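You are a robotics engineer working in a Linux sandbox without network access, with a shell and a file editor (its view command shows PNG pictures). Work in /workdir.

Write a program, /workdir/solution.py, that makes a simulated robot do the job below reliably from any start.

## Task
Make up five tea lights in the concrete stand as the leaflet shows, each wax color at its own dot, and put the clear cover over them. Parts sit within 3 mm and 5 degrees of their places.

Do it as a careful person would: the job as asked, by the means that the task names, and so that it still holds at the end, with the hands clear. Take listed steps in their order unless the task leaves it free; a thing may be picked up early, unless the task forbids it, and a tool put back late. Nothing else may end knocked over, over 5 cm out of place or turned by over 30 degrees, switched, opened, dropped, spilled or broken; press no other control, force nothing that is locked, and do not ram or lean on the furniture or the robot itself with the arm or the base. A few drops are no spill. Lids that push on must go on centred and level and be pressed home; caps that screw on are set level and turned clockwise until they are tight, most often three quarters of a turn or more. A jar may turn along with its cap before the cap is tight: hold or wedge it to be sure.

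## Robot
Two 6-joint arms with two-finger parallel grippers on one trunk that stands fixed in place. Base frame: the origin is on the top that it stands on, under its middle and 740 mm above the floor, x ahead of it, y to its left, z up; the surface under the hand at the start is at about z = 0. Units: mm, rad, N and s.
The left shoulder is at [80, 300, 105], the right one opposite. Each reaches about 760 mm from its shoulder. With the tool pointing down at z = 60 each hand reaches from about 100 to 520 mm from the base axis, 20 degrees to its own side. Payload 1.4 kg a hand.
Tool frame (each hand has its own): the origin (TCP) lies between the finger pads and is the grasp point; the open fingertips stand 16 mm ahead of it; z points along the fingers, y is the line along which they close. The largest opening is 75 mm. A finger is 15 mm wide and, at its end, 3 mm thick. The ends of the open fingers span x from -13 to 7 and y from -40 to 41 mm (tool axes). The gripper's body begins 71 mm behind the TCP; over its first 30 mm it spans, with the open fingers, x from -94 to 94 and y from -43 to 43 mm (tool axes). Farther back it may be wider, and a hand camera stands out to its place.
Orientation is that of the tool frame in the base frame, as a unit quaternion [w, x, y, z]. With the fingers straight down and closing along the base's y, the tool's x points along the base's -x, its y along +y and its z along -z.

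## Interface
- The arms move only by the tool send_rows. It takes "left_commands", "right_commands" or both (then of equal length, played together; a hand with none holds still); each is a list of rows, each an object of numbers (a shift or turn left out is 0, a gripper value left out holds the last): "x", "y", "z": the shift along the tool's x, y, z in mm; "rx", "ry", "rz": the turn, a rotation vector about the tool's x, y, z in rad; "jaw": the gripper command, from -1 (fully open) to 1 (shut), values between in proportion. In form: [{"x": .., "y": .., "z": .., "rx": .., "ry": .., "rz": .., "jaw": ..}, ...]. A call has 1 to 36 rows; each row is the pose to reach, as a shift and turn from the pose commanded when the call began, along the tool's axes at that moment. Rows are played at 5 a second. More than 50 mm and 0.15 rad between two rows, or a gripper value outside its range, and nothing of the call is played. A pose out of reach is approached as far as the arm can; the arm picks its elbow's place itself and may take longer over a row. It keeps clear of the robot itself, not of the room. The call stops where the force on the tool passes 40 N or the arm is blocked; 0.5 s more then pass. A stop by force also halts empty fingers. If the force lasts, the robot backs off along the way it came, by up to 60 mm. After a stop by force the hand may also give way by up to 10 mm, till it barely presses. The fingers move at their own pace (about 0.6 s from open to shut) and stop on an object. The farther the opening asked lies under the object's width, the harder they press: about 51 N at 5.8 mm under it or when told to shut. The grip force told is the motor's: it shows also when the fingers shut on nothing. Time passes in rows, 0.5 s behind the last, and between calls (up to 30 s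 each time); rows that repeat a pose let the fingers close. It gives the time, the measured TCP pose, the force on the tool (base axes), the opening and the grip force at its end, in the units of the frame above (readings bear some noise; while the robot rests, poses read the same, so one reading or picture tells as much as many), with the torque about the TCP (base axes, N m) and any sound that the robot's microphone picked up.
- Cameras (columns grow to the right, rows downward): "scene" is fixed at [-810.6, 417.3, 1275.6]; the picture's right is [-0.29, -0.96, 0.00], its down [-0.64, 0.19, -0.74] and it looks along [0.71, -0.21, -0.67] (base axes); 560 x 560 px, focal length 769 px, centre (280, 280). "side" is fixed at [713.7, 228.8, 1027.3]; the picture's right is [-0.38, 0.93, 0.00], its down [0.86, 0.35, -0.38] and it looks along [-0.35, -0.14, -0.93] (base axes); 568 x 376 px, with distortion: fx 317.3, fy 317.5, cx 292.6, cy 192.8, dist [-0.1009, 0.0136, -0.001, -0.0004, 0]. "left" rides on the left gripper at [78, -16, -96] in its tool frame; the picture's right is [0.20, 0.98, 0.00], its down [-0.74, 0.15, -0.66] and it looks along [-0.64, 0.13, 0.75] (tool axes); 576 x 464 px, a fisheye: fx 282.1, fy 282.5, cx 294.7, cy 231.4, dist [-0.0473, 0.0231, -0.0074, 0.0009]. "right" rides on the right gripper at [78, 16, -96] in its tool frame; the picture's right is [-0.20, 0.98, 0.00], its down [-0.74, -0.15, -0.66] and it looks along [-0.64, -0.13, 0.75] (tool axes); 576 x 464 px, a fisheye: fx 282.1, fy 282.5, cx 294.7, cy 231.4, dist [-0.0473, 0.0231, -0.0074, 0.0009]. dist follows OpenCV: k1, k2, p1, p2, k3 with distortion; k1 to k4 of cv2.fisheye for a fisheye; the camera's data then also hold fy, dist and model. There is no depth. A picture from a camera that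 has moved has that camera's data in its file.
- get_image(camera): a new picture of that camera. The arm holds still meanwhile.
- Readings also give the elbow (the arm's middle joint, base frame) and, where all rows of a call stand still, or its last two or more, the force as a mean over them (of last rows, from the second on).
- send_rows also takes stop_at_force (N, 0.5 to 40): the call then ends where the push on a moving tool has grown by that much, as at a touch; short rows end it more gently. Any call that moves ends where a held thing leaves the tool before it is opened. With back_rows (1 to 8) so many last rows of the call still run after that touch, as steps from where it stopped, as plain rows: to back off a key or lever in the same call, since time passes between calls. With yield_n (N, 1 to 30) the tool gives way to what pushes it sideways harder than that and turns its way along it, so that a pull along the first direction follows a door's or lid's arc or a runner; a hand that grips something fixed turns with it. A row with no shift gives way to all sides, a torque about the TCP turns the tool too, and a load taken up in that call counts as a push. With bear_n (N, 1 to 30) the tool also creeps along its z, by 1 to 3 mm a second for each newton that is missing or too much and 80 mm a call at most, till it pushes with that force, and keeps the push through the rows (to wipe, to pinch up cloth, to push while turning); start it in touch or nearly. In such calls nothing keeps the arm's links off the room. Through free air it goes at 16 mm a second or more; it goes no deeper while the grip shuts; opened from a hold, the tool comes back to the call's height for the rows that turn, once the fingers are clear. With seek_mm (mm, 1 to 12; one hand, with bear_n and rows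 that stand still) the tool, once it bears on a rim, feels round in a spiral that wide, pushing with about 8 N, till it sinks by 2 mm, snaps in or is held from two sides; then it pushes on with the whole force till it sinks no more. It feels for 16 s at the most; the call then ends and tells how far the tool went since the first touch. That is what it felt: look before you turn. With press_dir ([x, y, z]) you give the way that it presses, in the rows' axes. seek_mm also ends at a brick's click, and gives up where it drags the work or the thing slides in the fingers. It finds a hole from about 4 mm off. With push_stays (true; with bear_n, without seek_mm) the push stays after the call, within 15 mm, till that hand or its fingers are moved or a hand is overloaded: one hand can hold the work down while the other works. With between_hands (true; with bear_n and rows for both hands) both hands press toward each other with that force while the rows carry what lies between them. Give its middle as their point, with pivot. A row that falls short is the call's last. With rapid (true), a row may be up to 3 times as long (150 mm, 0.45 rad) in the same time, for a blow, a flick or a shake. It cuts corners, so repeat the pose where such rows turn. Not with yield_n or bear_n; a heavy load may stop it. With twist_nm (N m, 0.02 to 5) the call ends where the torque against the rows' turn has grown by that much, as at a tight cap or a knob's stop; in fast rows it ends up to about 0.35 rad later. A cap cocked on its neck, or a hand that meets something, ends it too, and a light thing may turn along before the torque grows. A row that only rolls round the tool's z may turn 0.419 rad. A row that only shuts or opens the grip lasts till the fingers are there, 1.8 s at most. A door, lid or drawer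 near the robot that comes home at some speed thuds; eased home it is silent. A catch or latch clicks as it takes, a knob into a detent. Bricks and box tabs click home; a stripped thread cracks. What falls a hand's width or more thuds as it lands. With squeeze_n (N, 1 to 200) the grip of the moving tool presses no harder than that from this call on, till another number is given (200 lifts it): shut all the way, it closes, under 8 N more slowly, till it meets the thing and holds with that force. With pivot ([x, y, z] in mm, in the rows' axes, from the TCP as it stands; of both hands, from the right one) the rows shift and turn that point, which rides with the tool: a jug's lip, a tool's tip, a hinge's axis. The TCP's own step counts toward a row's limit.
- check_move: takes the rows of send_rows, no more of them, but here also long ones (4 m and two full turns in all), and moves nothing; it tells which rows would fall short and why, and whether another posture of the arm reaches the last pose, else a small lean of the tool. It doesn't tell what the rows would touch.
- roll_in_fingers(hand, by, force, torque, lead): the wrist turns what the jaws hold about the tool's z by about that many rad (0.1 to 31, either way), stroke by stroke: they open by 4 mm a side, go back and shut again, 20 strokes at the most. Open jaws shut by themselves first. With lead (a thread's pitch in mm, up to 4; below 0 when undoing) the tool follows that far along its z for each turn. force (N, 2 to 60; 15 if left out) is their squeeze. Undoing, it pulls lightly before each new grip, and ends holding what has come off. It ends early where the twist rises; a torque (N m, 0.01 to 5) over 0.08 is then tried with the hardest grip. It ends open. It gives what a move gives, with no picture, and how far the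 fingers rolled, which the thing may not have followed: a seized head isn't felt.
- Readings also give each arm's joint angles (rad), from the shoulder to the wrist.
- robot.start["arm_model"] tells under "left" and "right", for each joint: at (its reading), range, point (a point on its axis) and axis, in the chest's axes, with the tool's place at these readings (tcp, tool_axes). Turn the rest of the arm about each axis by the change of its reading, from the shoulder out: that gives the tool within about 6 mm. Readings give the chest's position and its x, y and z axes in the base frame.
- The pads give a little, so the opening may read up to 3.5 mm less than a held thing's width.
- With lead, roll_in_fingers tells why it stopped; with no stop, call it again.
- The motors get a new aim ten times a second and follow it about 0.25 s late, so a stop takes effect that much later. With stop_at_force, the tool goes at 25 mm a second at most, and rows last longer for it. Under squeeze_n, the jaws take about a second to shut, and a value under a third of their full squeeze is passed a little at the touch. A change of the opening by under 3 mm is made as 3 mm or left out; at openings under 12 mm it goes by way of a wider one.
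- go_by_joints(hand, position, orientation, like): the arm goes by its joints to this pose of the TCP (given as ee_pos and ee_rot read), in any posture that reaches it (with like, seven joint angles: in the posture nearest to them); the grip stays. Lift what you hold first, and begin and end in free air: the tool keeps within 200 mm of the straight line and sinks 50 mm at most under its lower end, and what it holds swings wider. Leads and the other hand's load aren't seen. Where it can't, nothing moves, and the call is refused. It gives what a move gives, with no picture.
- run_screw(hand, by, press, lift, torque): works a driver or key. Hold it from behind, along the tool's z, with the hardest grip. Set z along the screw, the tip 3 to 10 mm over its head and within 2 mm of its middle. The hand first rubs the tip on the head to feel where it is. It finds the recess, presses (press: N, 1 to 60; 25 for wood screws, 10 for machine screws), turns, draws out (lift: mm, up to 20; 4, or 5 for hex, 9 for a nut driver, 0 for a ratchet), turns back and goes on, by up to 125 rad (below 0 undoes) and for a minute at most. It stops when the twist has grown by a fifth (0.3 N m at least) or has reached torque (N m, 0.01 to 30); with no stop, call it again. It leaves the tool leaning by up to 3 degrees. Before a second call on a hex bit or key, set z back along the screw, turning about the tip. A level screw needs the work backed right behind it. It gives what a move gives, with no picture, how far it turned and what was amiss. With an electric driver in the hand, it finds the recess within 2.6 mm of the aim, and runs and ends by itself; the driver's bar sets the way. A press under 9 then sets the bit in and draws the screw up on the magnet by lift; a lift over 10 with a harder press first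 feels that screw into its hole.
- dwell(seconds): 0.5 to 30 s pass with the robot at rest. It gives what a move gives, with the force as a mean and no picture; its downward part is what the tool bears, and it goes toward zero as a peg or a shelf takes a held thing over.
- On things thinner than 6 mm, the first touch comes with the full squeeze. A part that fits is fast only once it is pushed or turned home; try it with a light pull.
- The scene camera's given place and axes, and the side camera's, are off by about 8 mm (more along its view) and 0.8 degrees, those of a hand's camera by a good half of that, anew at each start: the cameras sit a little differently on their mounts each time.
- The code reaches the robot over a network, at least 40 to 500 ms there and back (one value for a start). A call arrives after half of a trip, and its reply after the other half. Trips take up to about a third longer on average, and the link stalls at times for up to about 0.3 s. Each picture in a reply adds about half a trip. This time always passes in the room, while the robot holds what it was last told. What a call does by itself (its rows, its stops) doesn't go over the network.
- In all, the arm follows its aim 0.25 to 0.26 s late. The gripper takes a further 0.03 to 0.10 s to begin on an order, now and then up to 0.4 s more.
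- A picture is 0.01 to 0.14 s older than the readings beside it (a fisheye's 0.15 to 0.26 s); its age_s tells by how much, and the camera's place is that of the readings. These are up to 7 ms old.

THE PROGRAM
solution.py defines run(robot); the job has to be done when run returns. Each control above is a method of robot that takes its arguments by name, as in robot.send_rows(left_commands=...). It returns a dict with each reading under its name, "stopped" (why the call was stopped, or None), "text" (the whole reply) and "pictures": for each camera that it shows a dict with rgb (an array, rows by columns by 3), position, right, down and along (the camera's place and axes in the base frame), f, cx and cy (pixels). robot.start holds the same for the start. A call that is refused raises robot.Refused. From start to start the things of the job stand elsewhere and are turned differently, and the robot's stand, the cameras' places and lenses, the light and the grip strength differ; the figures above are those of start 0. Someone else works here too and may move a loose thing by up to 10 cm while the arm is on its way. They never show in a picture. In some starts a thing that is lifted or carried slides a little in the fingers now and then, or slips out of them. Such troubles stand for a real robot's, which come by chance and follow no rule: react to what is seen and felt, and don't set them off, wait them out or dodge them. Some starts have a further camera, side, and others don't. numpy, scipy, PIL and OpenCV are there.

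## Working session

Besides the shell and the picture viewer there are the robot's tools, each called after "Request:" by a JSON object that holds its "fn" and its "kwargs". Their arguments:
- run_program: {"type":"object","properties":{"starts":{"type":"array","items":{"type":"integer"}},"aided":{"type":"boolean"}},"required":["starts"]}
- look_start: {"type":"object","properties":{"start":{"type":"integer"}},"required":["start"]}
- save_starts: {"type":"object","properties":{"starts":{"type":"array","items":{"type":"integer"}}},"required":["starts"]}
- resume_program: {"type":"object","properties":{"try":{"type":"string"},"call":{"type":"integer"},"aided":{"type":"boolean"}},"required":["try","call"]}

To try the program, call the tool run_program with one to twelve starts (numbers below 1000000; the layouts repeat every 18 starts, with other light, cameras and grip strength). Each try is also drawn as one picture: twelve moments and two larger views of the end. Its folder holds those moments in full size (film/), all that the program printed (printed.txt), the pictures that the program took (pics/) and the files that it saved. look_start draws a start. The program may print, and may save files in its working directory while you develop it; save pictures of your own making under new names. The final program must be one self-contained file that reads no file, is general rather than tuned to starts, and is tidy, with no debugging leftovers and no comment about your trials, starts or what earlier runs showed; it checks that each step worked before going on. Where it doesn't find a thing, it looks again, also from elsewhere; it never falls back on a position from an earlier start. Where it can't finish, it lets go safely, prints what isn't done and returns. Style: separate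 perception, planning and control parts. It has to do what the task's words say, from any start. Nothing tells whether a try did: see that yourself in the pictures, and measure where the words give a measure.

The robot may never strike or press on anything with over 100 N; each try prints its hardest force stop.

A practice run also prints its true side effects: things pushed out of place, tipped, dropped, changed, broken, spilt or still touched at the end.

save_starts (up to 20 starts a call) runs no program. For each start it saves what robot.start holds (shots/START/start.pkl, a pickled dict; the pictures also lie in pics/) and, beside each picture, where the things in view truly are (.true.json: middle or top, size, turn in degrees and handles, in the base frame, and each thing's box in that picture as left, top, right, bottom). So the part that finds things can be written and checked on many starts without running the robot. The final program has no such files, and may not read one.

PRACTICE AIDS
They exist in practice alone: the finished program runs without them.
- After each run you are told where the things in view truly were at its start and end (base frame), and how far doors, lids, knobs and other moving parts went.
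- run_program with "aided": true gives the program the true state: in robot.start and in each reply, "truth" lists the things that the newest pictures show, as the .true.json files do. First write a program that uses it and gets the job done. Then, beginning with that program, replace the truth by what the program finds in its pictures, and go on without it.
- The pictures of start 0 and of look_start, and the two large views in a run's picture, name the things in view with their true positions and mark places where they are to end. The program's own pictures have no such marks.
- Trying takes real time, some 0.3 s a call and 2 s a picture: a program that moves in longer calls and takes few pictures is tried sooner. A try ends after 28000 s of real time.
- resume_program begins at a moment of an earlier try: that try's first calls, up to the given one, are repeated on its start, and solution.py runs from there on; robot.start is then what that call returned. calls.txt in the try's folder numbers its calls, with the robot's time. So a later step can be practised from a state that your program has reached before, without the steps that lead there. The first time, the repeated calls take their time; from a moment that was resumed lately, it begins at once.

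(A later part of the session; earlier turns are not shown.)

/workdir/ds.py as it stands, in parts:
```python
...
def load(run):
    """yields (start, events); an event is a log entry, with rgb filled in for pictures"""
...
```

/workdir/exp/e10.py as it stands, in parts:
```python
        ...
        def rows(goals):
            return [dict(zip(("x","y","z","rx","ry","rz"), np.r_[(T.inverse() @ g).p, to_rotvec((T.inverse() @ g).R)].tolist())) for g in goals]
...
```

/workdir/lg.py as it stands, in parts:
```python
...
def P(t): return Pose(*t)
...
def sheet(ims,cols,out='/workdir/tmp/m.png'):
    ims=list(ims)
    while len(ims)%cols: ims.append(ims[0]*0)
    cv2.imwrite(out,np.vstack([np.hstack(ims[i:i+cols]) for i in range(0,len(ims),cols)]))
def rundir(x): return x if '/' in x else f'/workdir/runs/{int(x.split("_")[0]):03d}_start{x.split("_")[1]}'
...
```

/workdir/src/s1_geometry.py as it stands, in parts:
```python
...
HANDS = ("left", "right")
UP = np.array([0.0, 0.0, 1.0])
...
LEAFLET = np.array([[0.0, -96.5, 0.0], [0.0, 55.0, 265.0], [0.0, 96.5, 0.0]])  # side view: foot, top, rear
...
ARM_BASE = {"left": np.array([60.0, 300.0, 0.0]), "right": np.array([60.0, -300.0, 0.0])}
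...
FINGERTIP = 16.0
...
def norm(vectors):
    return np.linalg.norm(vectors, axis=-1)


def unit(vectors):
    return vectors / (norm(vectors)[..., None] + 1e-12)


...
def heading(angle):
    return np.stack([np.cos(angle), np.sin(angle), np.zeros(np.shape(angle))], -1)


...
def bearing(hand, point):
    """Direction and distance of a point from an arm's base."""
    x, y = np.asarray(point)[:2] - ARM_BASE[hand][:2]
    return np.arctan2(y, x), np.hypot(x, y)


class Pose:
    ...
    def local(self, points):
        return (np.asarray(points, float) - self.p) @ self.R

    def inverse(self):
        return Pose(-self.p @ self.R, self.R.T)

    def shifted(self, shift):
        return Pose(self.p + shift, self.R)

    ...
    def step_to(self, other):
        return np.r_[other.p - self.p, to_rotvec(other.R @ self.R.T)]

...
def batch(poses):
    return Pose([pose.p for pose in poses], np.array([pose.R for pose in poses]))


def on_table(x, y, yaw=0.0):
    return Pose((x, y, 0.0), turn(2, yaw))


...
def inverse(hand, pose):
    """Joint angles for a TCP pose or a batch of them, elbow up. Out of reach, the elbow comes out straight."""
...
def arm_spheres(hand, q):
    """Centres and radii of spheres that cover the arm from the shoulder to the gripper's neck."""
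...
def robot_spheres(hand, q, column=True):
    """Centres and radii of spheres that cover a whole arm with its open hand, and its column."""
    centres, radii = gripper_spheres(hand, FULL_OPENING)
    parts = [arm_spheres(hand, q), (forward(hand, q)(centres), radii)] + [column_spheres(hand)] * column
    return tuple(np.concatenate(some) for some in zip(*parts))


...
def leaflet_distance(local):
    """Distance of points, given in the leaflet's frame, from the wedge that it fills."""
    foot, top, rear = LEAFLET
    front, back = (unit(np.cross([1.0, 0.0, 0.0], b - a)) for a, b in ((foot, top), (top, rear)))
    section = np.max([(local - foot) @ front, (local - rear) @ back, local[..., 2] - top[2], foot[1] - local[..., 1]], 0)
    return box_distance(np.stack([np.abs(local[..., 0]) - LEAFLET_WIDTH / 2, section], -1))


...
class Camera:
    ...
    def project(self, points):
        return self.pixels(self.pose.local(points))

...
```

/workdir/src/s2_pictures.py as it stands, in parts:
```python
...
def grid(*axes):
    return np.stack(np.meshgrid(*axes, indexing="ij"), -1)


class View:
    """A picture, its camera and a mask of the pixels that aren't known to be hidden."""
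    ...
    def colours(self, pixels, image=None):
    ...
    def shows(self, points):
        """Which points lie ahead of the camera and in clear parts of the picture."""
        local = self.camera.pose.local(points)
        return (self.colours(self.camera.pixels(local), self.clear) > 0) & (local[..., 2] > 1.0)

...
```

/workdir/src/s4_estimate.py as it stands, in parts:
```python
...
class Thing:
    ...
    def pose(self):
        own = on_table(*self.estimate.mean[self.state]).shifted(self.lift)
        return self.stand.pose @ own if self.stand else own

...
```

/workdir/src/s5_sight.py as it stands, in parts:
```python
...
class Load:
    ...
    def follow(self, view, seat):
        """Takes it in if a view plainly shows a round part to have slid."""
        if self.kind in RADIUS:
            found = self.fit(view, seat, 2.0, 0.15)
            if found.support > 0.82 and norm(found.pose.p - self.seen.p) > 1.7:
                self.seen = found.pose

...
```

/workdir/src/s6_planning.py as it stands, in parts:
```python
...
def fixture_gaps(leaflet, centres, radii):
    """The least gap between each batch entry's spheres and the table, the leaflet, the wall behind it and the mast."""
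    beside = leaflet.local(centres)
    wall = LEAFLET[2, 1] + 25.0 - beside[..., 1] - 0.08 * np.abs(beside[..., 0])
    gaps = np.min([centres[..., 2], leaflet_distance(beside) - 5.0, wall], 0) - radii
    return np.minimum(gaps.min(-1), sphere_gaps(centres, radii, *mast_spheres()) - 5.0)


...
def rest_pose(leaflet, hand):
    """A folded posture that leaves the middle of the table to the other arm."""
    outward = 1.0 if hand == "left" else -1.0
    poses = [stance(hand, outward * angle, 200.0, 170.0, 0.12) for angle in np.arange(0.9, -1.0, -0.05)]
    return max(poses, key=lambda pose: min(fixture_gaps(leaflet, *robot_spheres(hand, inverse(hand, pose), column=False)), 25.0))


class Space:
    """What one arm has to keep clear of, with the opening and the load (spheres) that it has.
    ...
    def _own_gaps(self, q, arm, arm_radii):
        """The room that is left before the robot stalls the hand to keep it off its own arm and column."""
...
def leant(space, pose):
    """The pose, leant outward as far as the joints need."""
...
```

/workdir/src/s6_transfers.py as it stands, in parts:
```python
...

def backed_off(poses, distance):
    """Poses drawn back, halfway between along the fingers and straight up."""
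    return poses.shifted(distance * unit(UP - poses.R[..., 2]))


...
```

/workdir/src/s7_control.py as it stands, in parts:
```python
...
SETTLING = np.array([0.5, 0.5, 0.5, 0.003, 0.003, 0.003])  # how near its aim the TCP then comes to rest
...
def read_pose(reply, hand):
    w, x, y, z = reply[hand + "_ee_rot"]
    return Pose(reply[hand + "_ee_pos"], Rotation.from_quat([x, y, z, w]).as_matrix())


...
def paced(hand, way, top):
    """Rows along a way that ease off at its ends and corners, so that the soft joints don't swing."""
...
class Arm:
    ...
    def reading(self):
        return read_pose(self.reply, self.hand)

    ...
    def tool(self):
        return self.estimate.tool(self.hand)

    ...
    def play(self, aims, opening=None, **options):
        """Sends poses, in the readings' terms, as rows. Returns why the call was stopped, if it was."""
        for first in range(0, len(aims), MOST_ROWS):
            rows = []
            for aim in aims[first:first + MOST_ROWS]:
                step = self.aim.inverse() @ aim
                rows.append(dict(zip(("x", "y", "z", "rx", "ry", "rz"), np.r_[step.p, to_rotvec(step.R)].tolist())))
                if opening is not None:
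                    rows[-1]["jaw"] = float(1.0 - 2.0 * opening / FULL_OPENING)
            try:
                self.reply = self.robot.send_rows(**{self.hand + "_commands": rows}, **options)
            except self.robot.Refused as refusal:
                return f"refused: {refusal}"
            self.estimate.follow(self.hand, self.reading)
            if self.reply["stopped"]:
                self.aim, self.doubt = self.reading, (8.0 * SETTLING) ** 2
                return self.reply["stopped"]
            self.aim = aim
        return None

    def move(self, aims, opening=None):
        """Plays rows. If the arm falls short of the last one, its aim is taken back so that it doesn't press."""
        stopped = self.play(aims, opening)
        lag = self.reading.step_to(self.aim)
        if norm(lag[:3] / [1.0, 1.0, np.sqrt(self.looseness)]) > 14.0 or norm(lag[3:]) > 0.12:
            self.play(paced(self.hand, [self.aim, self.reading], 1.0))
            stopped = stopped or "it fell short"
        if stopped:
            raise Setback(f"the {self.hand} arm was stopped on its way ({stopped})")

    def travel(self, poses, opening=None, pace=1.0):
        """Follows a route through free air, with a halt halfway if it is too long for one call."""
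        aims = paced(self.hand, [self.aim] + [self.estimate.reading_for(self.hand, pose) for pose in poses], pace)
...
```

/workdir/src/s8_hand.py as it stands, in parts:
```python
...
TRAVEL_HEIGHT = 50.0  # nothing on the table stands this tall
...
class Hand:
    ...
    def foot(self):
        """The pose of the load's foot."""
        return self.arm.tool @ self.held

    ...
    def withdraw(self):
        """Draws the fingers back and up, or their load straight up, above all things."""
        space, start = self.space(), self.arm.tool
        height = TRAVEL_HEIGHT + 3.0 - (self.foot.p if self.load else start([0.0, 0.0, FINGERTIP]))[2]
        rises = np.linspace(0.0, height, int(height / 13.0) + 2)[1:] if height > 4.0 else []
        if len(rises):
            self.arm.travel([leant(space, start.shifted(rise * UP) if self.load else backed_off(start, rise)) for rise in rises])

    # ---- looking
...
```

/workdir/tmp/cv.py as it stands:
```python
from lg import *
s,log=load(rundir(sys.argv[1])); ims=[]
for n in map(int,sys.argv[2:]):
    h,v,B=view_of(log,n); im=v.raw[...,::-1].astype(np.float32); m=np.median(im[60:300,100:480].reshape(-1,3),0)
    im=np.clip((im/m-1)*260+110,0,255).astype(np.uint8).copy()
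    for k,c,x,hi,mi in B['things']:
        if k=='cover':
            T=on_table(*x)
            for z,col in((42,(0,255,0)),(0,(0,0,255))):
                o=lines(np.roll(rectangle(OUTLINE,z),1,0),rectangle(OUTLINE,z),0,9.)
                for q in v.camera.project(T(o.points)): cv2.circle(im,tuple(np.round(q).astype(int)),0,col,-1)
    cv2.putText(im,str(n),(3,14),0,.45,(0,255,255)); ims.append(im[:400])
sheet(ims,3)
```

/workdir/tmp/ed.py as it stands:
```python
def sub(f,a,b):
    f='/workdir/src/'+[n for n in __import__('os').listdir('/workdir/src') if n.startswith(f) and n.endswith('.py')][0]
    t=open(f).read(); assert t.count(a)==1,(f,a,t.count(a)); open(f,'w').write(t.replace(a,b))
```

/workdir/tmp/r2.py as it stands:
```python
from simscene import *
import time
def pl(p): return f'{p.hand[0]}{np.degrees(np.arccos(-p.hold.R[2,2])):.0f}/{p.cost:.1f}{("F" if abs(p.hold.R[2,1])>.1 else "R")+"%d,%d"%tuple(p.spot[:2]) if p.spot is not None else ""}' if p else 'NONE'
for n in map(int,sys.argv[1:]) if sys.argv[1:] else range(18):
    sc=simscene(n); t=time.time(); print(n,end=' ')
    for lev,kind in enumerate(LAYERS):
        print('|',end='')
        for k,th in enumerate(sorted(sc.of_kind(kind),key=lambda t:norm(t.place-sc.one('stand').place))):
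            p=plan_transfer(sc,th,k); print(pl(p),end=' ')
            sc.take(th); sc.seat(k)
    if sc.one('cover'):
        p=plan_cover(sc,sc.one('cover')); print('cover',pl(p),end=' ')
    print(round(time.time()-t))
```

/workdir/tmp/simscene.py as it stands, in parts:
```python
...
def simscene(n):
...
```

```bash
cd /workdir/tmp && cp -r ../src ../bak/c15_pre && python3 - <<'E'
import sys; sys.path.insert(0,'/workdir')
from lg import *
import glob,os
L={}
for d in sorted(glob.glob('/workdir/runs/0[23][137]_start*'),reverse=True):
    n=int(d.split('start')[1])
    if n%18 in L: continue
    s,log=load(d); L[n%18]=(log[-1]['after']['leaflet'])
pickle.dump(L,open('leaf18.pkl','wb'))
for k in sorted(L):
    T=P(L[k]); print(k,[(h[0],round(bearing(h,rest_pose(T,h).p)[0],2)) for h in HANDS],end=' | ')
E
python3 - <<'E'
from ed import sub
sub('s1_ge',"""    spheres += [(centre - 58.0 * wrist[..., 0], 42.0), (centre, 40.0), (centre + 45.0 * tool[..., 2], 38.0)]
""","""    spheres += [(centre - 58.0 * wrist[..., 0], 42.0), (centre, 40.0), (centre + 45.0 * tool[..., 2], 38.0)]
    spheres += [(shoulder + 0.2 * (elbow - shoulder), 47.0)]
""")
sub('s1_ge',"""POLE = np""","""HALF_TABLE = 620.0  # the leaflet stands about midway along the table's rear edge
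POLE = np""")
sub('s6_pl',"""    \"\"\"The least gap between each batch entry's spheres and the table, the leaflet, the wall behind it and the mast.\"\"\"
    beside = leaflet.local(centres)
    wall = LEAFLET[2, 1] + 25.0 - beside[..., 1] - 0.08 * np.abs(beside[..., 0])
    gaps = np.min([centres[..., 2], leaflet_distance(beside) - 5.0, wall], 0) - radii
""","""    \"\"\"The least gap between each batch entry's spheres and the table, mast, leaflet, wall and the next tables' leaflets.\"\"\"
    beside = leaflet.local(centres)
    wall = LEAFLET[2, 1] + 25.0 - beside[..., 1] - 0.08 * np.abs(beside[..., 0])
    next_table = max(HALF_TABLE + 80.0, *(abs(leaflet.local(base)[0]) + 205.0 for base in ARM_BASE.values()))
    neighbours = np.maximum(next_table - np.abs(beside[..., 0]), -250.0 - beside[..., 1])
    gaps = np.min([centres[..., 2], leaflet_distance(beside) - 5.0, wall, neighbours], 0) - radii
""")
sub('s5_sc',"""        return (cv2.dilate(maybe, np.ones((3, 3))) > 0) & in_reach & (leaflet_distance(beside) > 0.0) & (beside[..., 1] < 130.0)
""","""        on_top = (leaflet_distance(beside) > 0.0) & (np.abs(beside[..., 0]) < HALF_TABLE) & (beside[..., 1] < 130.0)
        return (cv2.dilate(maybe, np.ones((3, 3))) > 0) & in_reach & on_top
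""")
E
grep -n "ARM_BASE =" ../src/s1_geometry.py; python3 - <<'E'
import sys; sys.path.insert(0,'/workdir')
from lg import *
L=pickle.load(open('leaf18.pkl','rb')); print()
for k in sorted(L):
    T=P(L[k]); print(k,[(h[0],round(bearing(h,rest_pose(T,h).p)[0],2),round(fixture_gaps(T,*robot_spheres(h,inverse(h,rest_pose(T,h)),column=False)))) for h in HANDS],end=' | ')
E
```

```text
0 [('l', np.float64(0.9)), ('r', np.float64(0.15))] | 1 [('l', np.float64(0.9)), ('r', np.float64(0.1))] | 2 [('l', np.float64(0.9)), ('r', np.float64(0.1))] | 3 [('l', np.float64(0.9)), ('r', np.float64(-0.9))] | 4 [('l', np.float64(0.9)), ('r', np.float64(-0.45))] | 5 [('l', np.float64(0.9)), ('r', np.float64(0.2))] | 6 [('l', np.float64(0.9)), ('r', np.float64(0.05))] | 7 [('l', np.float64(0.9)), ('r', np.float64(-0.05))] | 8 [('l', np.float64(0.9)), ('r', np.float64(0.05))] | 9 [('l', np.float64(0.9)), ('r', np.float64(-0.15))] | 10 [('l', np.float64(0.9)), ('r', np.float64(-0.1))] | 11 [('l', np.float64(0.9)), ('r', np.float64(0.2))] | 12 [('l', np.float64(0.9)), ('r', np.float64(0.1))] | 13 [('l', np.float64(0.9)), ('r', np.float64(-0.9))] | 14 [('l', np.float64(0.9)), ('r', np.float64(0.0))] | 15 [('l', np.float64(0.9)), ('r', np.float64(0.4))] | 16 [('l', np.float64(0.9)), ('r', np.float64(-0.9))] | 17 [('l', np.float64(0.9)), ('r', np.float64(0.6))] | 42:ARM_BASE = {"left": np.array([60.0, 300.0, 0.0]), "right": np.array([60.0, -300.0, 0.0])}

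0 [('l', np.float64(0.9), 110), ('r', np.float64(0.15), 27)] | 1 [('l', np.float64(0.9), 110), ('r', np.float64(0.1), 27)] | 2 [('l', np.float64(0.9), 110), ('r', np.float64(0.1), 33)] | 3 [('l', np.float64(0.9), 110), ('r', np.float64(-0.9), 100)] | 4 [('l', np.float64(0.9), 110), ('r', np.float64(-0.45), 28)] | 5 [('l', np.float64(0.9), 110), ('r', np.float64(0.2), 27)] | 6 [('l', np.float64(0.9), 110), ('r', np.float64(0.05), 26)] | 7 [('l', np.float64(0.9), 110), ('r', np.float64(-0.05), 33)] | 8 [('l', np.float64(0.9), 110), ('r', np.float64(0.05), 33)] | 9 [('l', np.float64(0.9), 110), ('r', np.float64(-0.15), 28)] | 10 [('l', np.float64(0.9), 110), ('r', np.float64(-0.1), 31)] | 11 [('l', np.float64(0.9), 110), ('r', np.float64(0.2), 32)] | 12 [('l', np.float64(0.9), 110), ('r', np.float64(0.1), 29)] | 13 [('l', np.float64(0.9), 110), ('r', np.float64(-0.9), 110)] | 14 [('l', np.float64(0.9), 110), ('r', np.float64(0.0), 34)] | 15 [('l', np.float64(0.9), 110), ('r', np.float64(0.4), 26)] | 16 [('l', np.float64(0.9), 110), ('r', np.float64(-0.9), 84)] | 17 [('l', np.float64(0.9), 110), ('r', np.float64(0.6), 26)] | 
```

```bash
cd /workdir/tmp && python3 ../lg.py 31_138 300 322 | cut -c1-140; cat simscene.py | head -30; cat > k5.py <<'E'
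from simscene import *
from lg import *
s,log=load(rundir('31_138')); sc=simscene(138%18)
for n in (306,310,312,314,316):
  e=log[n-1]
  if e['name']!='send_rows': continue
  R=read_pose(e['reply'],'left'); sp=Space(sc,'left',e['reply']['left_opening'])
  def own(T): q=inverse('left',batch([T])); return sp._own_gaps(q,*arm_spheres('left',q))[0].round(1)
  out=heading(bearing('left',R.p)[0])
  print(n,bearing('left',R.p),R.p,[[float(own(R.shifted(z*UP+d*z/53*out))) for z in(0,13,26,40,53)] for d in (0,15,30)])
E
python3 k5.py
```

```text
300    PIC put_in/sight
301 l put_in/glide 13 [-0.1 -0.2 25. ] tcp [391.6 304.8  50.3] p3 op 35.5 g 7.3 F [-3.8, -0.7, -1.1] 
302    PIC put_in/sight
303 l leave/release/grip 2 [0. 0. 0.] tcp [392.  304.4  50.7] p3 op 42.5 g 0.0 F [-0.8, -0.9, -0.1] 
304 l leave/withdraw 5 [  0.1   0.1 -18.2] tcp [392.  304.7  65.6] p3 op 42.5 g 0.0 F [-0.4, 0.4, -1.4] 
305    PIC leave/sees_seated
306 l pick/approach/go 23 [ 42.9 261.2  -0.7] tcp [130.2 253.5  70.5] p6 op 50.4 g 0.0 F [0.4, 0.1, 1.0] 
307    PIC pick/approach/sight
308 l pick/approach/glide 13 [-0.7 -0.8 25. ] tcp [128.  254.3  45.2] p6 op 50.4 g 0.1 F [-0.5, 0.1, 0.1] 
309    PIC pick/approach/sight
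310 l pick/approach/glide 13 [ 0.4 -0.1  4. ] tcp [127.3 254.4  40.8] p6 op 50.4 g 0.0 F [0.4, -0.8, 0.8] 
311    PIC pick/approach/sight
312 l pick/approach/glide 13 [-0.2 -0.3 12.1] tcp [126.5 254.3  29.5] p6 op 50.4 g 0.0 F [0.1, -1.3, 0.6] 
313    PIC pick/approach/sight
314 l pick/grasp/close_on/grip 6 [0. 0. 0.] tcp [126.1 254.1  29.2] p6 op 35.5 g 5.2 F [-0.3, -0.2, 0.2] 
315    PIC pick/sight
316 l pick/take_up/withdraw 8 [  4.5   1.  -53.1] tcp [125.7 254.4  38.9] p6 op 35.5 g 5.9 F [-0.1, -1.0, -1.4] 
317 l pick/take_up/withdraw 7 [-3.4 -0.3 43.2] tcp [127.9 253.4  19.1] p6 op 35.5 g 5.4 F [0.2, 0.1, 7.4] 
318 l recover/grip 2 [0. 0. 0.] tcp [127.8 253.3  19.1] p6 op 35.5 g 5.1 F [0.6, -1.0, 8.1] 
319 l recover/withdraw 9 [  2.   -0.6 -43.3] tcp [127.8 253.3  19.1] p6 op 35.5 g 5.3 F [0.5, -0.7, 7.2] 
320 l recover/withdraw 8 [-5.5 -0.8 63. ] tcp [127.7 253.3  19.1] p6 op 35.5 g 5.2 F [0.3, -0.5, 7.5] 
321 l recover/grip 2 [0. 0. 0.] tcp [127.7 253.3  19.1] p6 op 35.5 g 4.8 F [0.6, 0.6, 7.4] 
322 l recover/withdraw 8 [  5.6   0.8 -62.9] tcp [124.9 254.2  36.3] p6 op 35.5 g 5.4 F [-1.5, -0.2, -3.5] 
"""dev: a Scene filled from the layout's true places"""
import sys; sys.path.insert(0,'/workdir')
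from lg import *
LAY=pickle.load(open('/workdir/layouts.pkl','rb'))
def simscene(n):
    s=pickle.load(open(f'/workdir/shots/{n}/start.pkl','rb')); est=Estimate({h:rpose(s,h) for h in HANDS},{h:Camera(s['pictures'][h]) for h in HANDS}); sc=Scene(s,est)
    L=LAY[n%18]
    for k,c,x,y,yaw in L['things']:
        if k is None: continue
        t=est.add(k,on_table(x,y,np.radians(yaw)),1.); sc.things.append(t)
    sc.looks+=1; sc.grey_looks+=sc.table&(CELLS[...,1]<520)&(CELLS[...,0]<800)&(CELLS[...,0]>0)
    return sc
306 (np.float64(-0.4889586581436544), np.float64(88.35298523536146)) [138.  258.5  70.1] [[3.4, 3.1, 2.9, 2.7, 2.6], [3.4, 4.8, 6.4, 8.1, 9.9], [3.4, 6.5, 9.9, 15.2, 22.4]]
310 (np.float64(-0.4976658940539366), np.float64(85.4672451878496)) [135.1 259.2  40.4] [[2.1, 1.8, 2.1, 1.9, 1.7], [2.1, 3.4, 5.4, 7.1, 8.7], [2.1, 5.0, 8.7, 12.8, 19.6]]
312 (np.float64(-0.5032047998371495), np.float64(84.81332442488032)) [134.3 259.1  29.1] [[2.0, 1.7, 1.6, 1.7, 1.4], [2.0, 3.2, 4.7, 6.7, 8.3], [2.0, 4.8, 7.9, 12.0, 18.8]]
314 (np.float64(-0.5074421863584135), np.float64(84.78354793236716)) [134.1 258.8  28.7] [[1.9, 2.0, 1.9, 2.3, 2.3], [1.9, 3.7, 5.2, 7.6, 9.5], [1.9, 5.4, 8.6, 14.0, 21.5]]
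316 (np.float64(-0.5051352317097904), np.float64(84.1038049079826)) [133.6 259.3  38.5] [[2.1, 1.6, 2.2, 2.3, 1.9], [2.1, 3.3, 5.6, 7.6, 9.1], [2.1, 4.9, 9.0, 13.8, 20.8]]
```

```bash
cd /workdir/tmp && python3 - <<'E'
from ed import sub
sub('s7_co','''            self.estimate.follow(self.hand, self.reading)
            if self.reply["stopped"]:
                self.aim, self.doubt = self.reading, (8.0 * SETTLING) ** 2
                return self.reply["stopped"]
            self.aim = aim
        return None

    def move(self, aims, opening=None):
        """Plays rows. If the arm falls short of the last one, its aim is taken back so that it doesn't press."""
        stopped = self.play(aims, opening)
        lag = self.reading.step_to(self.aim)
        if norm(lag[:3] / [1.0, 1.0, np.sqrt(self.looseness)]) > 14.0 or norm(lag[3:]) > 0.12:
            self.play(paced(self.hand, [self.aim, self.reading], 1.0))
            stopped = stopped or "it fell short"
        if stopped:
''','''            self.estimate.follow(self.hand, self.reading)
            self.aim = aim
            if self.reply["stopped"] or any("out of reach" in key for key in self.reply):
                self.aim, self.doubt = self.reading, (8.0 * SETTLING) ** 2
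            if self.reply["stopped"]:
                return self.reply["stopped"]
        return None

    def short_of(self, aim):
        lag = self.reading.step_to(aim)
        return norm(lag[:3] / [1.0, 1.0, np.sqrt(self.looseness)]) > 14.0 or norm(lag[3:]) > 0.12

    def move(self, aims, opening=None):
        """Plays rows. If the arm falls short of the last one, its aim is taken back so that it doesn't press."""
        stopped = self.play(aims, opening) or (self.short_of(aims[-1]) and "it fell short")
        if self.short_of(self.aim):
            self.play(paced(self.hand, [self.aim, self.reading], 1.0))
        if stopped:
''')
sub('s8_ha','''        """Draws the fingers back and up, or their load straight up, above all things."""
        space, start = self.space(), self.arm.tool
        height = TRAVEL_HEIGHT + 3.0 - (self.foot.p if self.load else start([0.0, 0.0, FINGERTIP]))[2]
        rises = np.linspace(0.0, height, int(height / 13.0) + 2)[1:] if height > 4.0 else []
        if len(rises):
            self.arm.travel([leant(space, start.shifted(rise * UP) if self.load else backed_off(start, rise)) for rise in rises])
''','''        """Draws the fingers back and up, or their load straight up, above all things. Close to its base the arm edges outward."""
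        space, start = self.space(), self.arm.tool
        height = TRAVEL_HEIGHT + 3.0 - (self.foot.p if self.load else start([0.0, 0.0, FINGERTIP]))[2]
        angle, out = bearing(self.name, start.p)
        way = (UP if self.load else retreat(start)) + np.clip((125.0 - out) / 50.0, 0.0, 0.3) * heading(angle)
        if height > 4.0:
            rises = np.linspace(0.0, height, int(height / 13.0) + 2)[1:]
            self.arm.travel([leant(space, start.shifted(rise * way)) for rise in rises])
''')
sub('s6_tr','''def backed_off(poses, distance):
    """Poses drawn back, halfway between along the fingers and straight up."""
    return poses.shifted(distance * unit(UP - poses.R[..., 2]))
''','''def retreat(poses):
    """The way that open fingers come and go: halfway between along them and straight up."""
    return unit(UP - poses.R[..., 2])


def backed_off(poses, distance):
    return poses.shifted(distance * retreat(poses))
''')
E
python3 r2.py 0 1 6 8 11 14 2>&1 | cut -c1-260
```

```text
0 |l15/3.3 l6/1.2 l36/3.4R125,-25 r42/6.2R125,-25 r58/9.2F225,-25 |l27/4.3 r3/0.8 r3/0.3 l3/0.2 r36/3.4R400,-225 |r24/3.8 l21/3.3 l3/1.1 r3/0.2 r3/0.3 cover r6/0.7 20
1 |l3/0.3 r12/1.9 r36/3.3R425,-200 l33/3.3R125,-25 r46/7.8F350,50 |r3/0.2 r3/0.2 l27/4.3 l3/0.2 l39/3.3R175,25 |r3/0.2 l3/0.5 r3/0.3 r3/0.2 l3/0.3 23
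6 |l27/4.5 l9/1.6 l33/3.3R175,75 r34/6.7F400,-125 r48/8.1F425,-200 |r15/2.4 r3/0.6 l3/0.3 r3/0.1 r3/0.1 |r15/3.2 r3/0.8 r3/0.3 r3/0.2 r3/0.2 18
8 |l3/0.2 r27/4.4 l25/4.2 l36/3.9R425,200 l40/7.3F450,275 |r3/0.3 r3/0.3 l3/0.6 r3/0.1 l3/0.1 |r3/0.9 r3/0.1 r3/0.1 l3/0.1 l3/1.1 cover r3/0.1 18
11 |r3/0.3 l9/1.3 r36/3.3R150,75 r58/9.2F150,75 l48/8.2F125,50 |r6/1.6 r3/0.2 r3/0.1 l45/7.7R250,50 r45/7.1R150,75 |r6/2.3 l30/4.8 r3/0.2 l3/0.5 r3/0.2 cover r3/0.4 21
14 |l3/0.1 l3/0.2 l6/1.1 l25/4.6 l36/3.6R375,425 |l3/0.0 l3/0.0 l30/4.6 l3/0.0 l42/3.7R400,375 |l3/0.2 l6/1.4 l3/0.3 l3/0.1 r3/1.1 cover l3/0.2 12
```

```bash
cd /workdir/tmp && python3 ../lg.py 31_145 cover | cut -c1-130 | head -14; sed -i '1s/^/import sys; sys.path.insert(0,"\/workdir")\n/' cv.py cd2.py; grep -n "def cover_place" -A32 ../src/s3_find.py
```

```text
389 l recover/grip 2 [0. 0. 0.] tcp [330.1  91.4  87.6] p3 op 0.0 g 44.7 F [0.4, 0.2, 1.2] 
390 r recover/grip 2 [0. 0. 0.] tcp [ 259.4 -281.   168.4] p7 op 43.3 g 0.1 F [0.8, 0.6, 0.3] 
485 r pick_cover/measure_cover/go 20 [  52.3 -166.6   12.2] tcp [243.8 -92.   69. ] p1 op 75.1 g 0.0 F [1.1, 0.5, -0.5] 
486 r pick_cover/measure_cover/glide 13 [-0.4  0.  -0.7] tcp [243.1 -91.6  69.5] p1 op 75.1 g 0.0 F [0.0, -0.6, -0.3] 
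487    PIC pick_cover/measure_cover
488 r pick_cover/measure_cover/go 11 [   0.3 -126.1    0.9] tcp [ 254.5 -217.1   70.1] p0 op 75.1 g 0.2 F [0.9, 1.1, 1.3] 
489 r pick_cover/measure_cover/glide 13 [-0.6  2.3 -1.4] tcp [ 254.7 -217.2   70.3] p0 op 75.1 g 0.1 F [0.4, -0.3, -0.4] 
490    PIC pick_cover/measure_cover
491 r pick_cover/measure_cover/go 14 [-22.5 139.5  22.2] tcp [264.  -73.7  51. ] p1 op 75.1 g 0.1 F [0.5, 0.3, 0.5] 
492 r pick_cover/measure_cover/glide 13 [-1.3  0.2 -2.1] tcp [264.5 -73.1  50.8] p1 op 75.1 g 0.0 F [0.2, 0.6, -0.5] 
493    PIC pick_cover/measure_cover
494 r pick_cover/go 12 [-66.2 -61.  -18.8] tcp [ 336.7 -127.7   69.8] p2 op 75.1 g 0.0 F [0.4, -0.5, 0.1] 
495 r pick_cover/glide 13 [ 0.6 -0.2  5.7] tcp [ 335.4 -130.    62. ] p3 op 75.1 g 0.1 F [-1.1, 0.8, -0.4] 
496    PIC pick_cover
129:def cover_place(views, centre, half):
130-    """The likeliest pose of the cover, by the blue-green tint that it gives the table in several views.
131-
132-    A place on its footprint has the tint behind it both at the height of its foot and at that of its top.
133-    """
134-    total = weight = 0.0
135-    for view in views:
136-        smooth, tints = cv2.GaussianBlur(view.raw.astype(np.float32), (0, 0), 1.5), []
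137-        for height in (3.0, HEIGHT["cover"] - 3.0):
138-            points, pixels, shown = overhead(view, height, 3.0, centre, half)
139-            colours = view.colours(pixels, smooth) + 4.0
140-            tint, light = np.log(colours[..., 1:].mean(-1) / colours[..., 0]), colours.mean(-1) / view.table_colour.mean()
141-            shown &= (light > 0.5) & (light < 1.8) & (np.ptp(colours, axis=-1) < 0.25 * colours.max(-1))
142-            tints.append(np.where(shown, np.clip((tint - np.median(tint[shown] if shown.any() else 0.0)) / 0.04, -0.5, 1.0), np.inf))
143-        least = np.minimum(*tints)
144-        sure = np.where(np.isfinite(np.maximum(*tints)) | (least < 0.3), 1.0, 0.3 * np.isfinite(least))
145-        nearness = sure * (200.0 / norm(points - view.camera.pose.p)) ** 2
146-        total, weight = total + nearness * np.minimum(least, 1.0), weight + nearness
147-    return best_slab(points, total / (weight + 0.1), 3.0) if views else (None, 0.0)
```

```bash
cd /workdir/tmp && python3 cv.py 31_145 487 490 493 496 && cp m.png m1.png && python3 ../lg.py 31_146 pick_cover | grep PIC | awk '{print $1}' | tr '\n' ' ' > nos.txt; cat nos.txt; python3 cv.py 31_146 $(cut -d' ' -f1-3 nos.txt) && python3 -c "
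import cv2,numpy as np
a,b=cv2.imread('m1.png'),cv2.imread('m.png'); cv2.imwrite('m.png',np.vstack([a,b]))"
```

```text
376 379 382 386 
```

View /workdir/tmp/m.png

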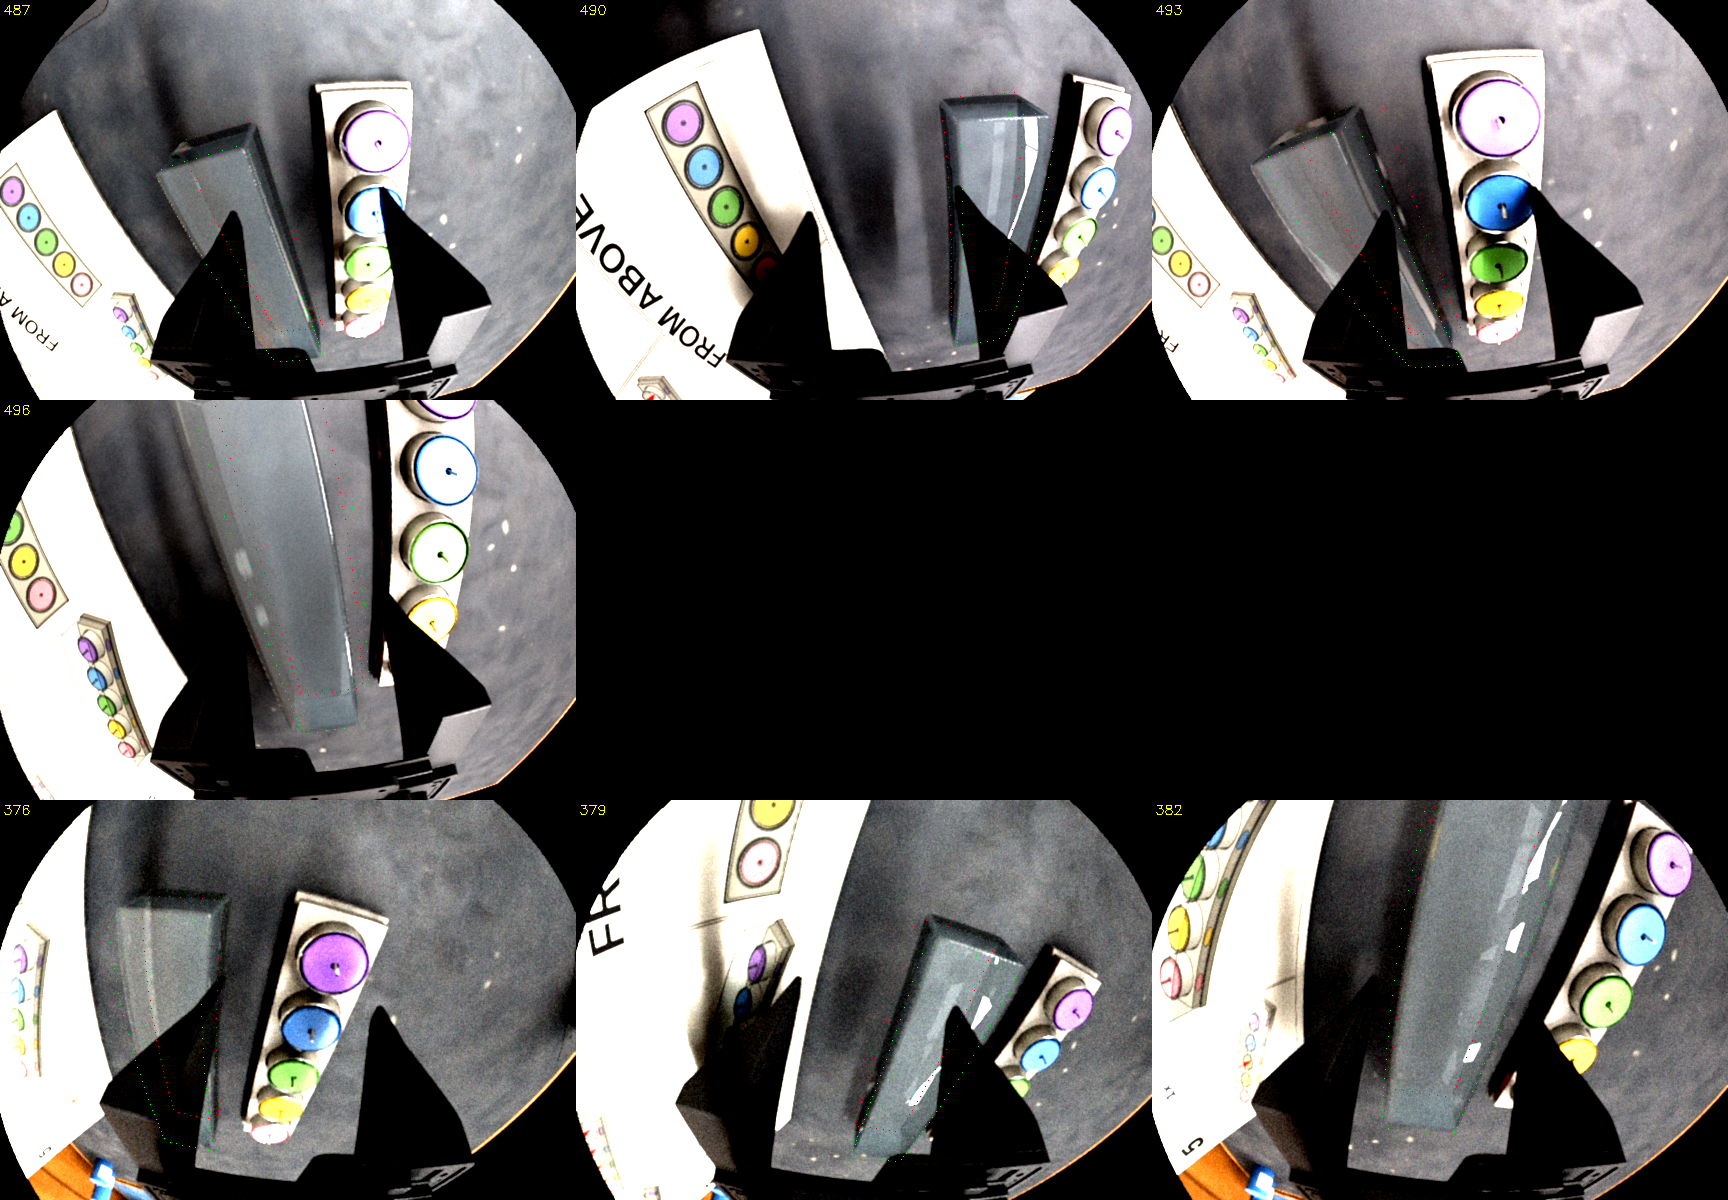

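```bash
cd /workdir/tmp && cat cd0.py 2>/dev/null | head -30; grep -n "def best_slab" -B2 -A22 ../src/s3_find.py; grep -n "def overhead" -A12 ../src/s3_find.py; sed -n 1,102p ../src/s2_pictures.py
```

```text
"""dataset of cover views: (run,no,kind of view,true pose in the believed frame)"""
from lg import *
import glob
out=[]
for d in sorted(glob.glob('/workdir/runs/0[23][1371]_start*')):
    try: s,log=load(d)
    except Exception: continue
    g=[e['no'] for e in log if 'pick_cover/grasp' in e['tag']]
    if not g: continue
    m=[e['no'] for e in log if e['name']=='get_image' and 'pick_cover' in e['tag'] and e['no']<g[0]]
    tries=[n for n in m if 'measure' not in log[n-1]['tag']]
    c=[t for t in prior(log,g[0])['things'] if t[0]=='cover'][0]
    if d.endswith('031_start145'): m=[487,490,493,496]; c=[t for t in prior(log,493)['things'] if t[0]=='cover'][0]
    else:
        last=tries[-1]; m=[n for n in m if n>last-14]
    for n in m: out.append((d,n,'measure' in log[n-1]['tag'],c[2]))
    print(d[-12:].replace('_start','_'),len(m),end='; ')
pickle.dump(out,open('cd0.pkl','wb'))
103-
104-
105:def best_slab(points, evidence, step):
106-    """Pose and score of the stand-sized rectangle that best stands out in a map of evidence."""
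107-    size = evidence.shape[0]
108-    inner, outer = (tuple(int(2 * (half + rim) / step) // 2 * 2 + 1 for half in OUTLINE[::-1]) for rim in (-2.0, 14.0))
109-    best = (-np.inf, None)
110-    for yaw in np.arange(0.0, 180.0, 3.0):
111-        turned = cv2.getRotationMatrix2D((size / 2, size / 2), -yaw, 1.0)
112-        image = cv2.warpAffine(evidence.astype(np.float32), turned, (size, size))
113-        within, around = (cv2.boxFilter(image, -1, box, normalize=False, borderType=cv2.BORDER_CONSTANT) for box in (inner, outer))
114-        scores = within / np.prod(inner) - (around - within) / (np.prod(outer) - np.prod(inner))
115-        _, score, _, cell = cv2.minMaxLoc(scores)
116-        if score > best[0]:
117-            column, row = cv2.invertAffineTransform(turned) @ [*cell, 1.0]
118-            best = (score, on_table(*(points[0, 0, :2] + step * np.array([row, column])), np.radians(yaw)))
119-    return best[::-1]
120-
121-
122-def stand_place(view):
123-    """The likeliest pose of the pale stand in a view."""
124-    points, pixels, shown = overhead(view, HEIGHT["stand"] - 2.0, 3.0, half=420.0)
125-    pale = view.colours(pixels, view.balanced).max(-1) / view.table_colour.mean()
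126-    return best_slab(points, shown * np.clip((pale - 1.45) * 3.0, -1.0, 1.0), 3.0)
127-
42:def overhead(view, height, step, centre=None, half=330.0):
43-    """A level grid of points, their pixels, and which of them the view shows from well above."""
44-    eye = view.camera.pose.p
45-    centre = eye if centre is None else centre
46-    points = grid(*(np.arange(-half, half, step, dtype=np.float32) + np.float32(middle) for middle in centre[:2]), [height])[:, :, 0]
47-    local = view.camera.pose.local(points)
48-    pixels = view.camera.pixels(local)
49-    steep = eye[2] - height > 0.36 * norm(local)
50-    return points, pixels, steep & (local[..., 2] > 1.0) & (view.colours(pixels, view.clear) > 0)
51-
52-
53-def peaks(scores, least, apart):
54-    return (scores > least) & (scores >= cv2.dilate(scores, np.ones((apart, apart), np.uint8)))
from s1_geometry import *  # dev
# ======================================================================================
# Perception, part 1: pictures
# ======================================================================================

FISHEYE_RADIUS = 301.0


def polyline(corners, step, closed=False):
    """Points about `step` apart along a line through the corners."""
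    corners = np.asarray(corners, float)
    ends = np.roll(corners, -1, 0) if closed else corners[1:]
    return np.vstack([np.linspace(a, b, int(norm(b - a) / step) + 2)[:-1] for a, b in zip(corners, ends)])


def grid(*axes):
    return np.stack(np.meshgrid(*axes, indexing="ij"), -1)


class View:
    """A picture, its camera and a mask of the pixels that aren't known to be hidden."""

    def __init__(self, picture, camera):
        self.raw = picture["rgb"]
        self.camera = camera
        self.clear = np.zeros(self.raw.shape[:2], np.uint8)
        self.clear[2:-2, 2:-2] = 1
        if camera.fisheye:
            rows, columns = np.indices(self.clear.shape)
            self.clear[np.hypot(columns - camera.centre[0], rows - camera.centre[1]) > FISHEYE_RADIUS] = 0

    def through(self, pose):
        """The same view, with the camera's pose given in another frame."""
        view = object.__new__(View)
        view.__dict__.update(self.__dict__, layers=self.layers, camera=self.camera.at(pose))
        return view

    def hide_polygon(self, points, margin):
        corners = np.clip(self.camera.project(points), -3000, 3000).round().astype(np.int32)
        cv2.fillPoly(self.clear, [corners], 0)
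        cv2.polylines(self.clear, [corners], True, 0, 2 * margin)

    def hide_hull(self, points, margin):
        points = points[self.camera.pose.local(points)[:, 2] > 0.0]
        if len(points) > 2:
            hull = cv2.convexHull(self.camera.project(points).astype(np.float32), returnPoints=False)
            self.hide_polygon(points[hull.ravel()], margin)

    def hide_mast(self):
        self.hide_spheres(*mast_spheres(foot=False))
        rim = 51.0 * heading(np.linspace(0.0, 2 * np.pi, 24))
        self.hide_hull(np.vstack([rim, rim + 50.0 * UP]), 1)

    def hide_spheres(self, centres, radii):
        local = self.camera.pose.local(centres)
        for place, pixel, radius in zip(local, self.camera.pixels(local), radii):
            if place[2] > 20.0 and norm(place) > 1.5 * radius:
                size = 1.1 * self.camera.focal[0] * radius / (norm(place) if self.camera.fisheye else place[2])
                cv2.circle(self.clear, (int(pixel[0]), int(pixel[1])), int(size), 0, -1)

    def hide_leaflet(self, pose, margin):
        foot, top, _ = LEAFLET + [0.0, -margin, 0.0]
        side = np.array([LEAFLET_WIDTH / 2 + margin, 0.0, 0.0])
        points = pose(polyline([foot - side, foot + side, top + side, top - side], 15.0, True))
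        local = self.camera.pose.local(points)
        if (local[:, 2] > -0.2 * norm(local)).sum() > 2:
            self.hide_polygon(points[local[:, 2] > -0.2 * norm(local)], 2)

    def hide_gripper(self, tool, opening, margin=3):
        """Masks the fingers and body of the hand that carries the camera."""
        for side in (-1, 1):
            finger = (FINGER + [0.0, opening / 2, 0.0]) * [1, side, 1]
            foot = [[0.0, side * (opening / 2 + 27.0), -75.0], [0.0, side * (opening / 2 - 2.0), -75.0]]
            self.hide_polygon(tool(polyline(np.vstack([finger, foot]), 15.0, True)), margin)
        body = [[-90, -52, -54], [-90, 52, -54], [8, 70, -58], [20, 90, -110], [30, 0, -190], [20, -90, -110], [8, -70, -58]]
        self.hide_polygon(tool(polyline(body, 15.0, True)), margin)

    def colours(self, pixels, image=None):
        pixels = np.asarray(pixels, np.float32)
        image = self.rgb if image is None else image
        flat = pixels.reshape(-1, 2)
        width = 1024
        padded = np.zeros(((len(flat) // width + 1) * width, 2), np.float32)
        padded[:len(flat)] = flat
        padded = padded.reshape(-1, width, 2)
        found = cv2.remap(image, padded, None, cv2.INTER_LINEAR).reshape((-1,) + image.shape[2:])
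        return found[:len(flat)].reshape(pixels.shape[:-1] + image.shape[2:])

    def shows(self, points):
        """Which points lie ahead of the camera and in clear parts of the picture."""
        local = self.camera.pose.local(points)
        return (self.colours(self.camera.pixels(local), self.clear) > 0) & (local[..., 2] > 1.0)

    def shed(self):
        """Frees the memory of the derived images."""
        for name in ("rgb", "balanced", "layers", "slopes"):
            self.__dict__.pop(name, None)

    @cached_property
    def rgb(self):
        return self.raw.astype(np.float32)
```

```bash
cd /workdir/tmp && cat > cd4.py <<'E'
import sys; sys.path.insert(0,"/workdir")
from lg import *
V=pickle.load(open('cd1.pkl','rb')); A=[v for v in V if not v[2]]; print(len(V),len(A))
ims=[]
G=grid(np.arange(-140,140,1.),np.arange(-48,48,1.),[42.])[:,:,0]
for name,n,m,x,st,raw,clear,cam in A[::2][:24]:
    v=View({'rgb':raw},cam); v.clear=clear; T=on_table(*x)
    if T.local(cam.pose.p)[0]>0: T=on_table(x[0],x[1],x[2]+np.pi)
    W=T(G.reshape(-1,3)); px=cam.project(W); c=v.colours(px,cv2.GaussianBlur(v.rgb,(0,0),1.0)).reshape(*G.shape[:2],3)+4; ok=v.shows(W).reshape(G.shape[:2])
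    t=np.log(c[...,1:].mean(-1)/c[...,0]); t=(t-np.median(t[ok]))/.06*80+120; b=np.log(c.mean(-1)); b=(b-np.median(b[ok]))*260+120
    im=np.clip(np.hstack([t*ok,b*ok]),0,255).astype(np.uint8); im=cv2.cvtColor(im,cv2.COLOR_GRAY2BGR)
    for o in(0,96):
        for y in(19,77): im[::12,o+y]=(0,255,0)
    cv2.putText(im,f'{name} {T.local(cam.pose.p).round()}',(1,10),0,.33,(0,255,255)); ims.append(im)
sheet(ims,8)
E
python3 cd4.py
```

```text
139 42
```

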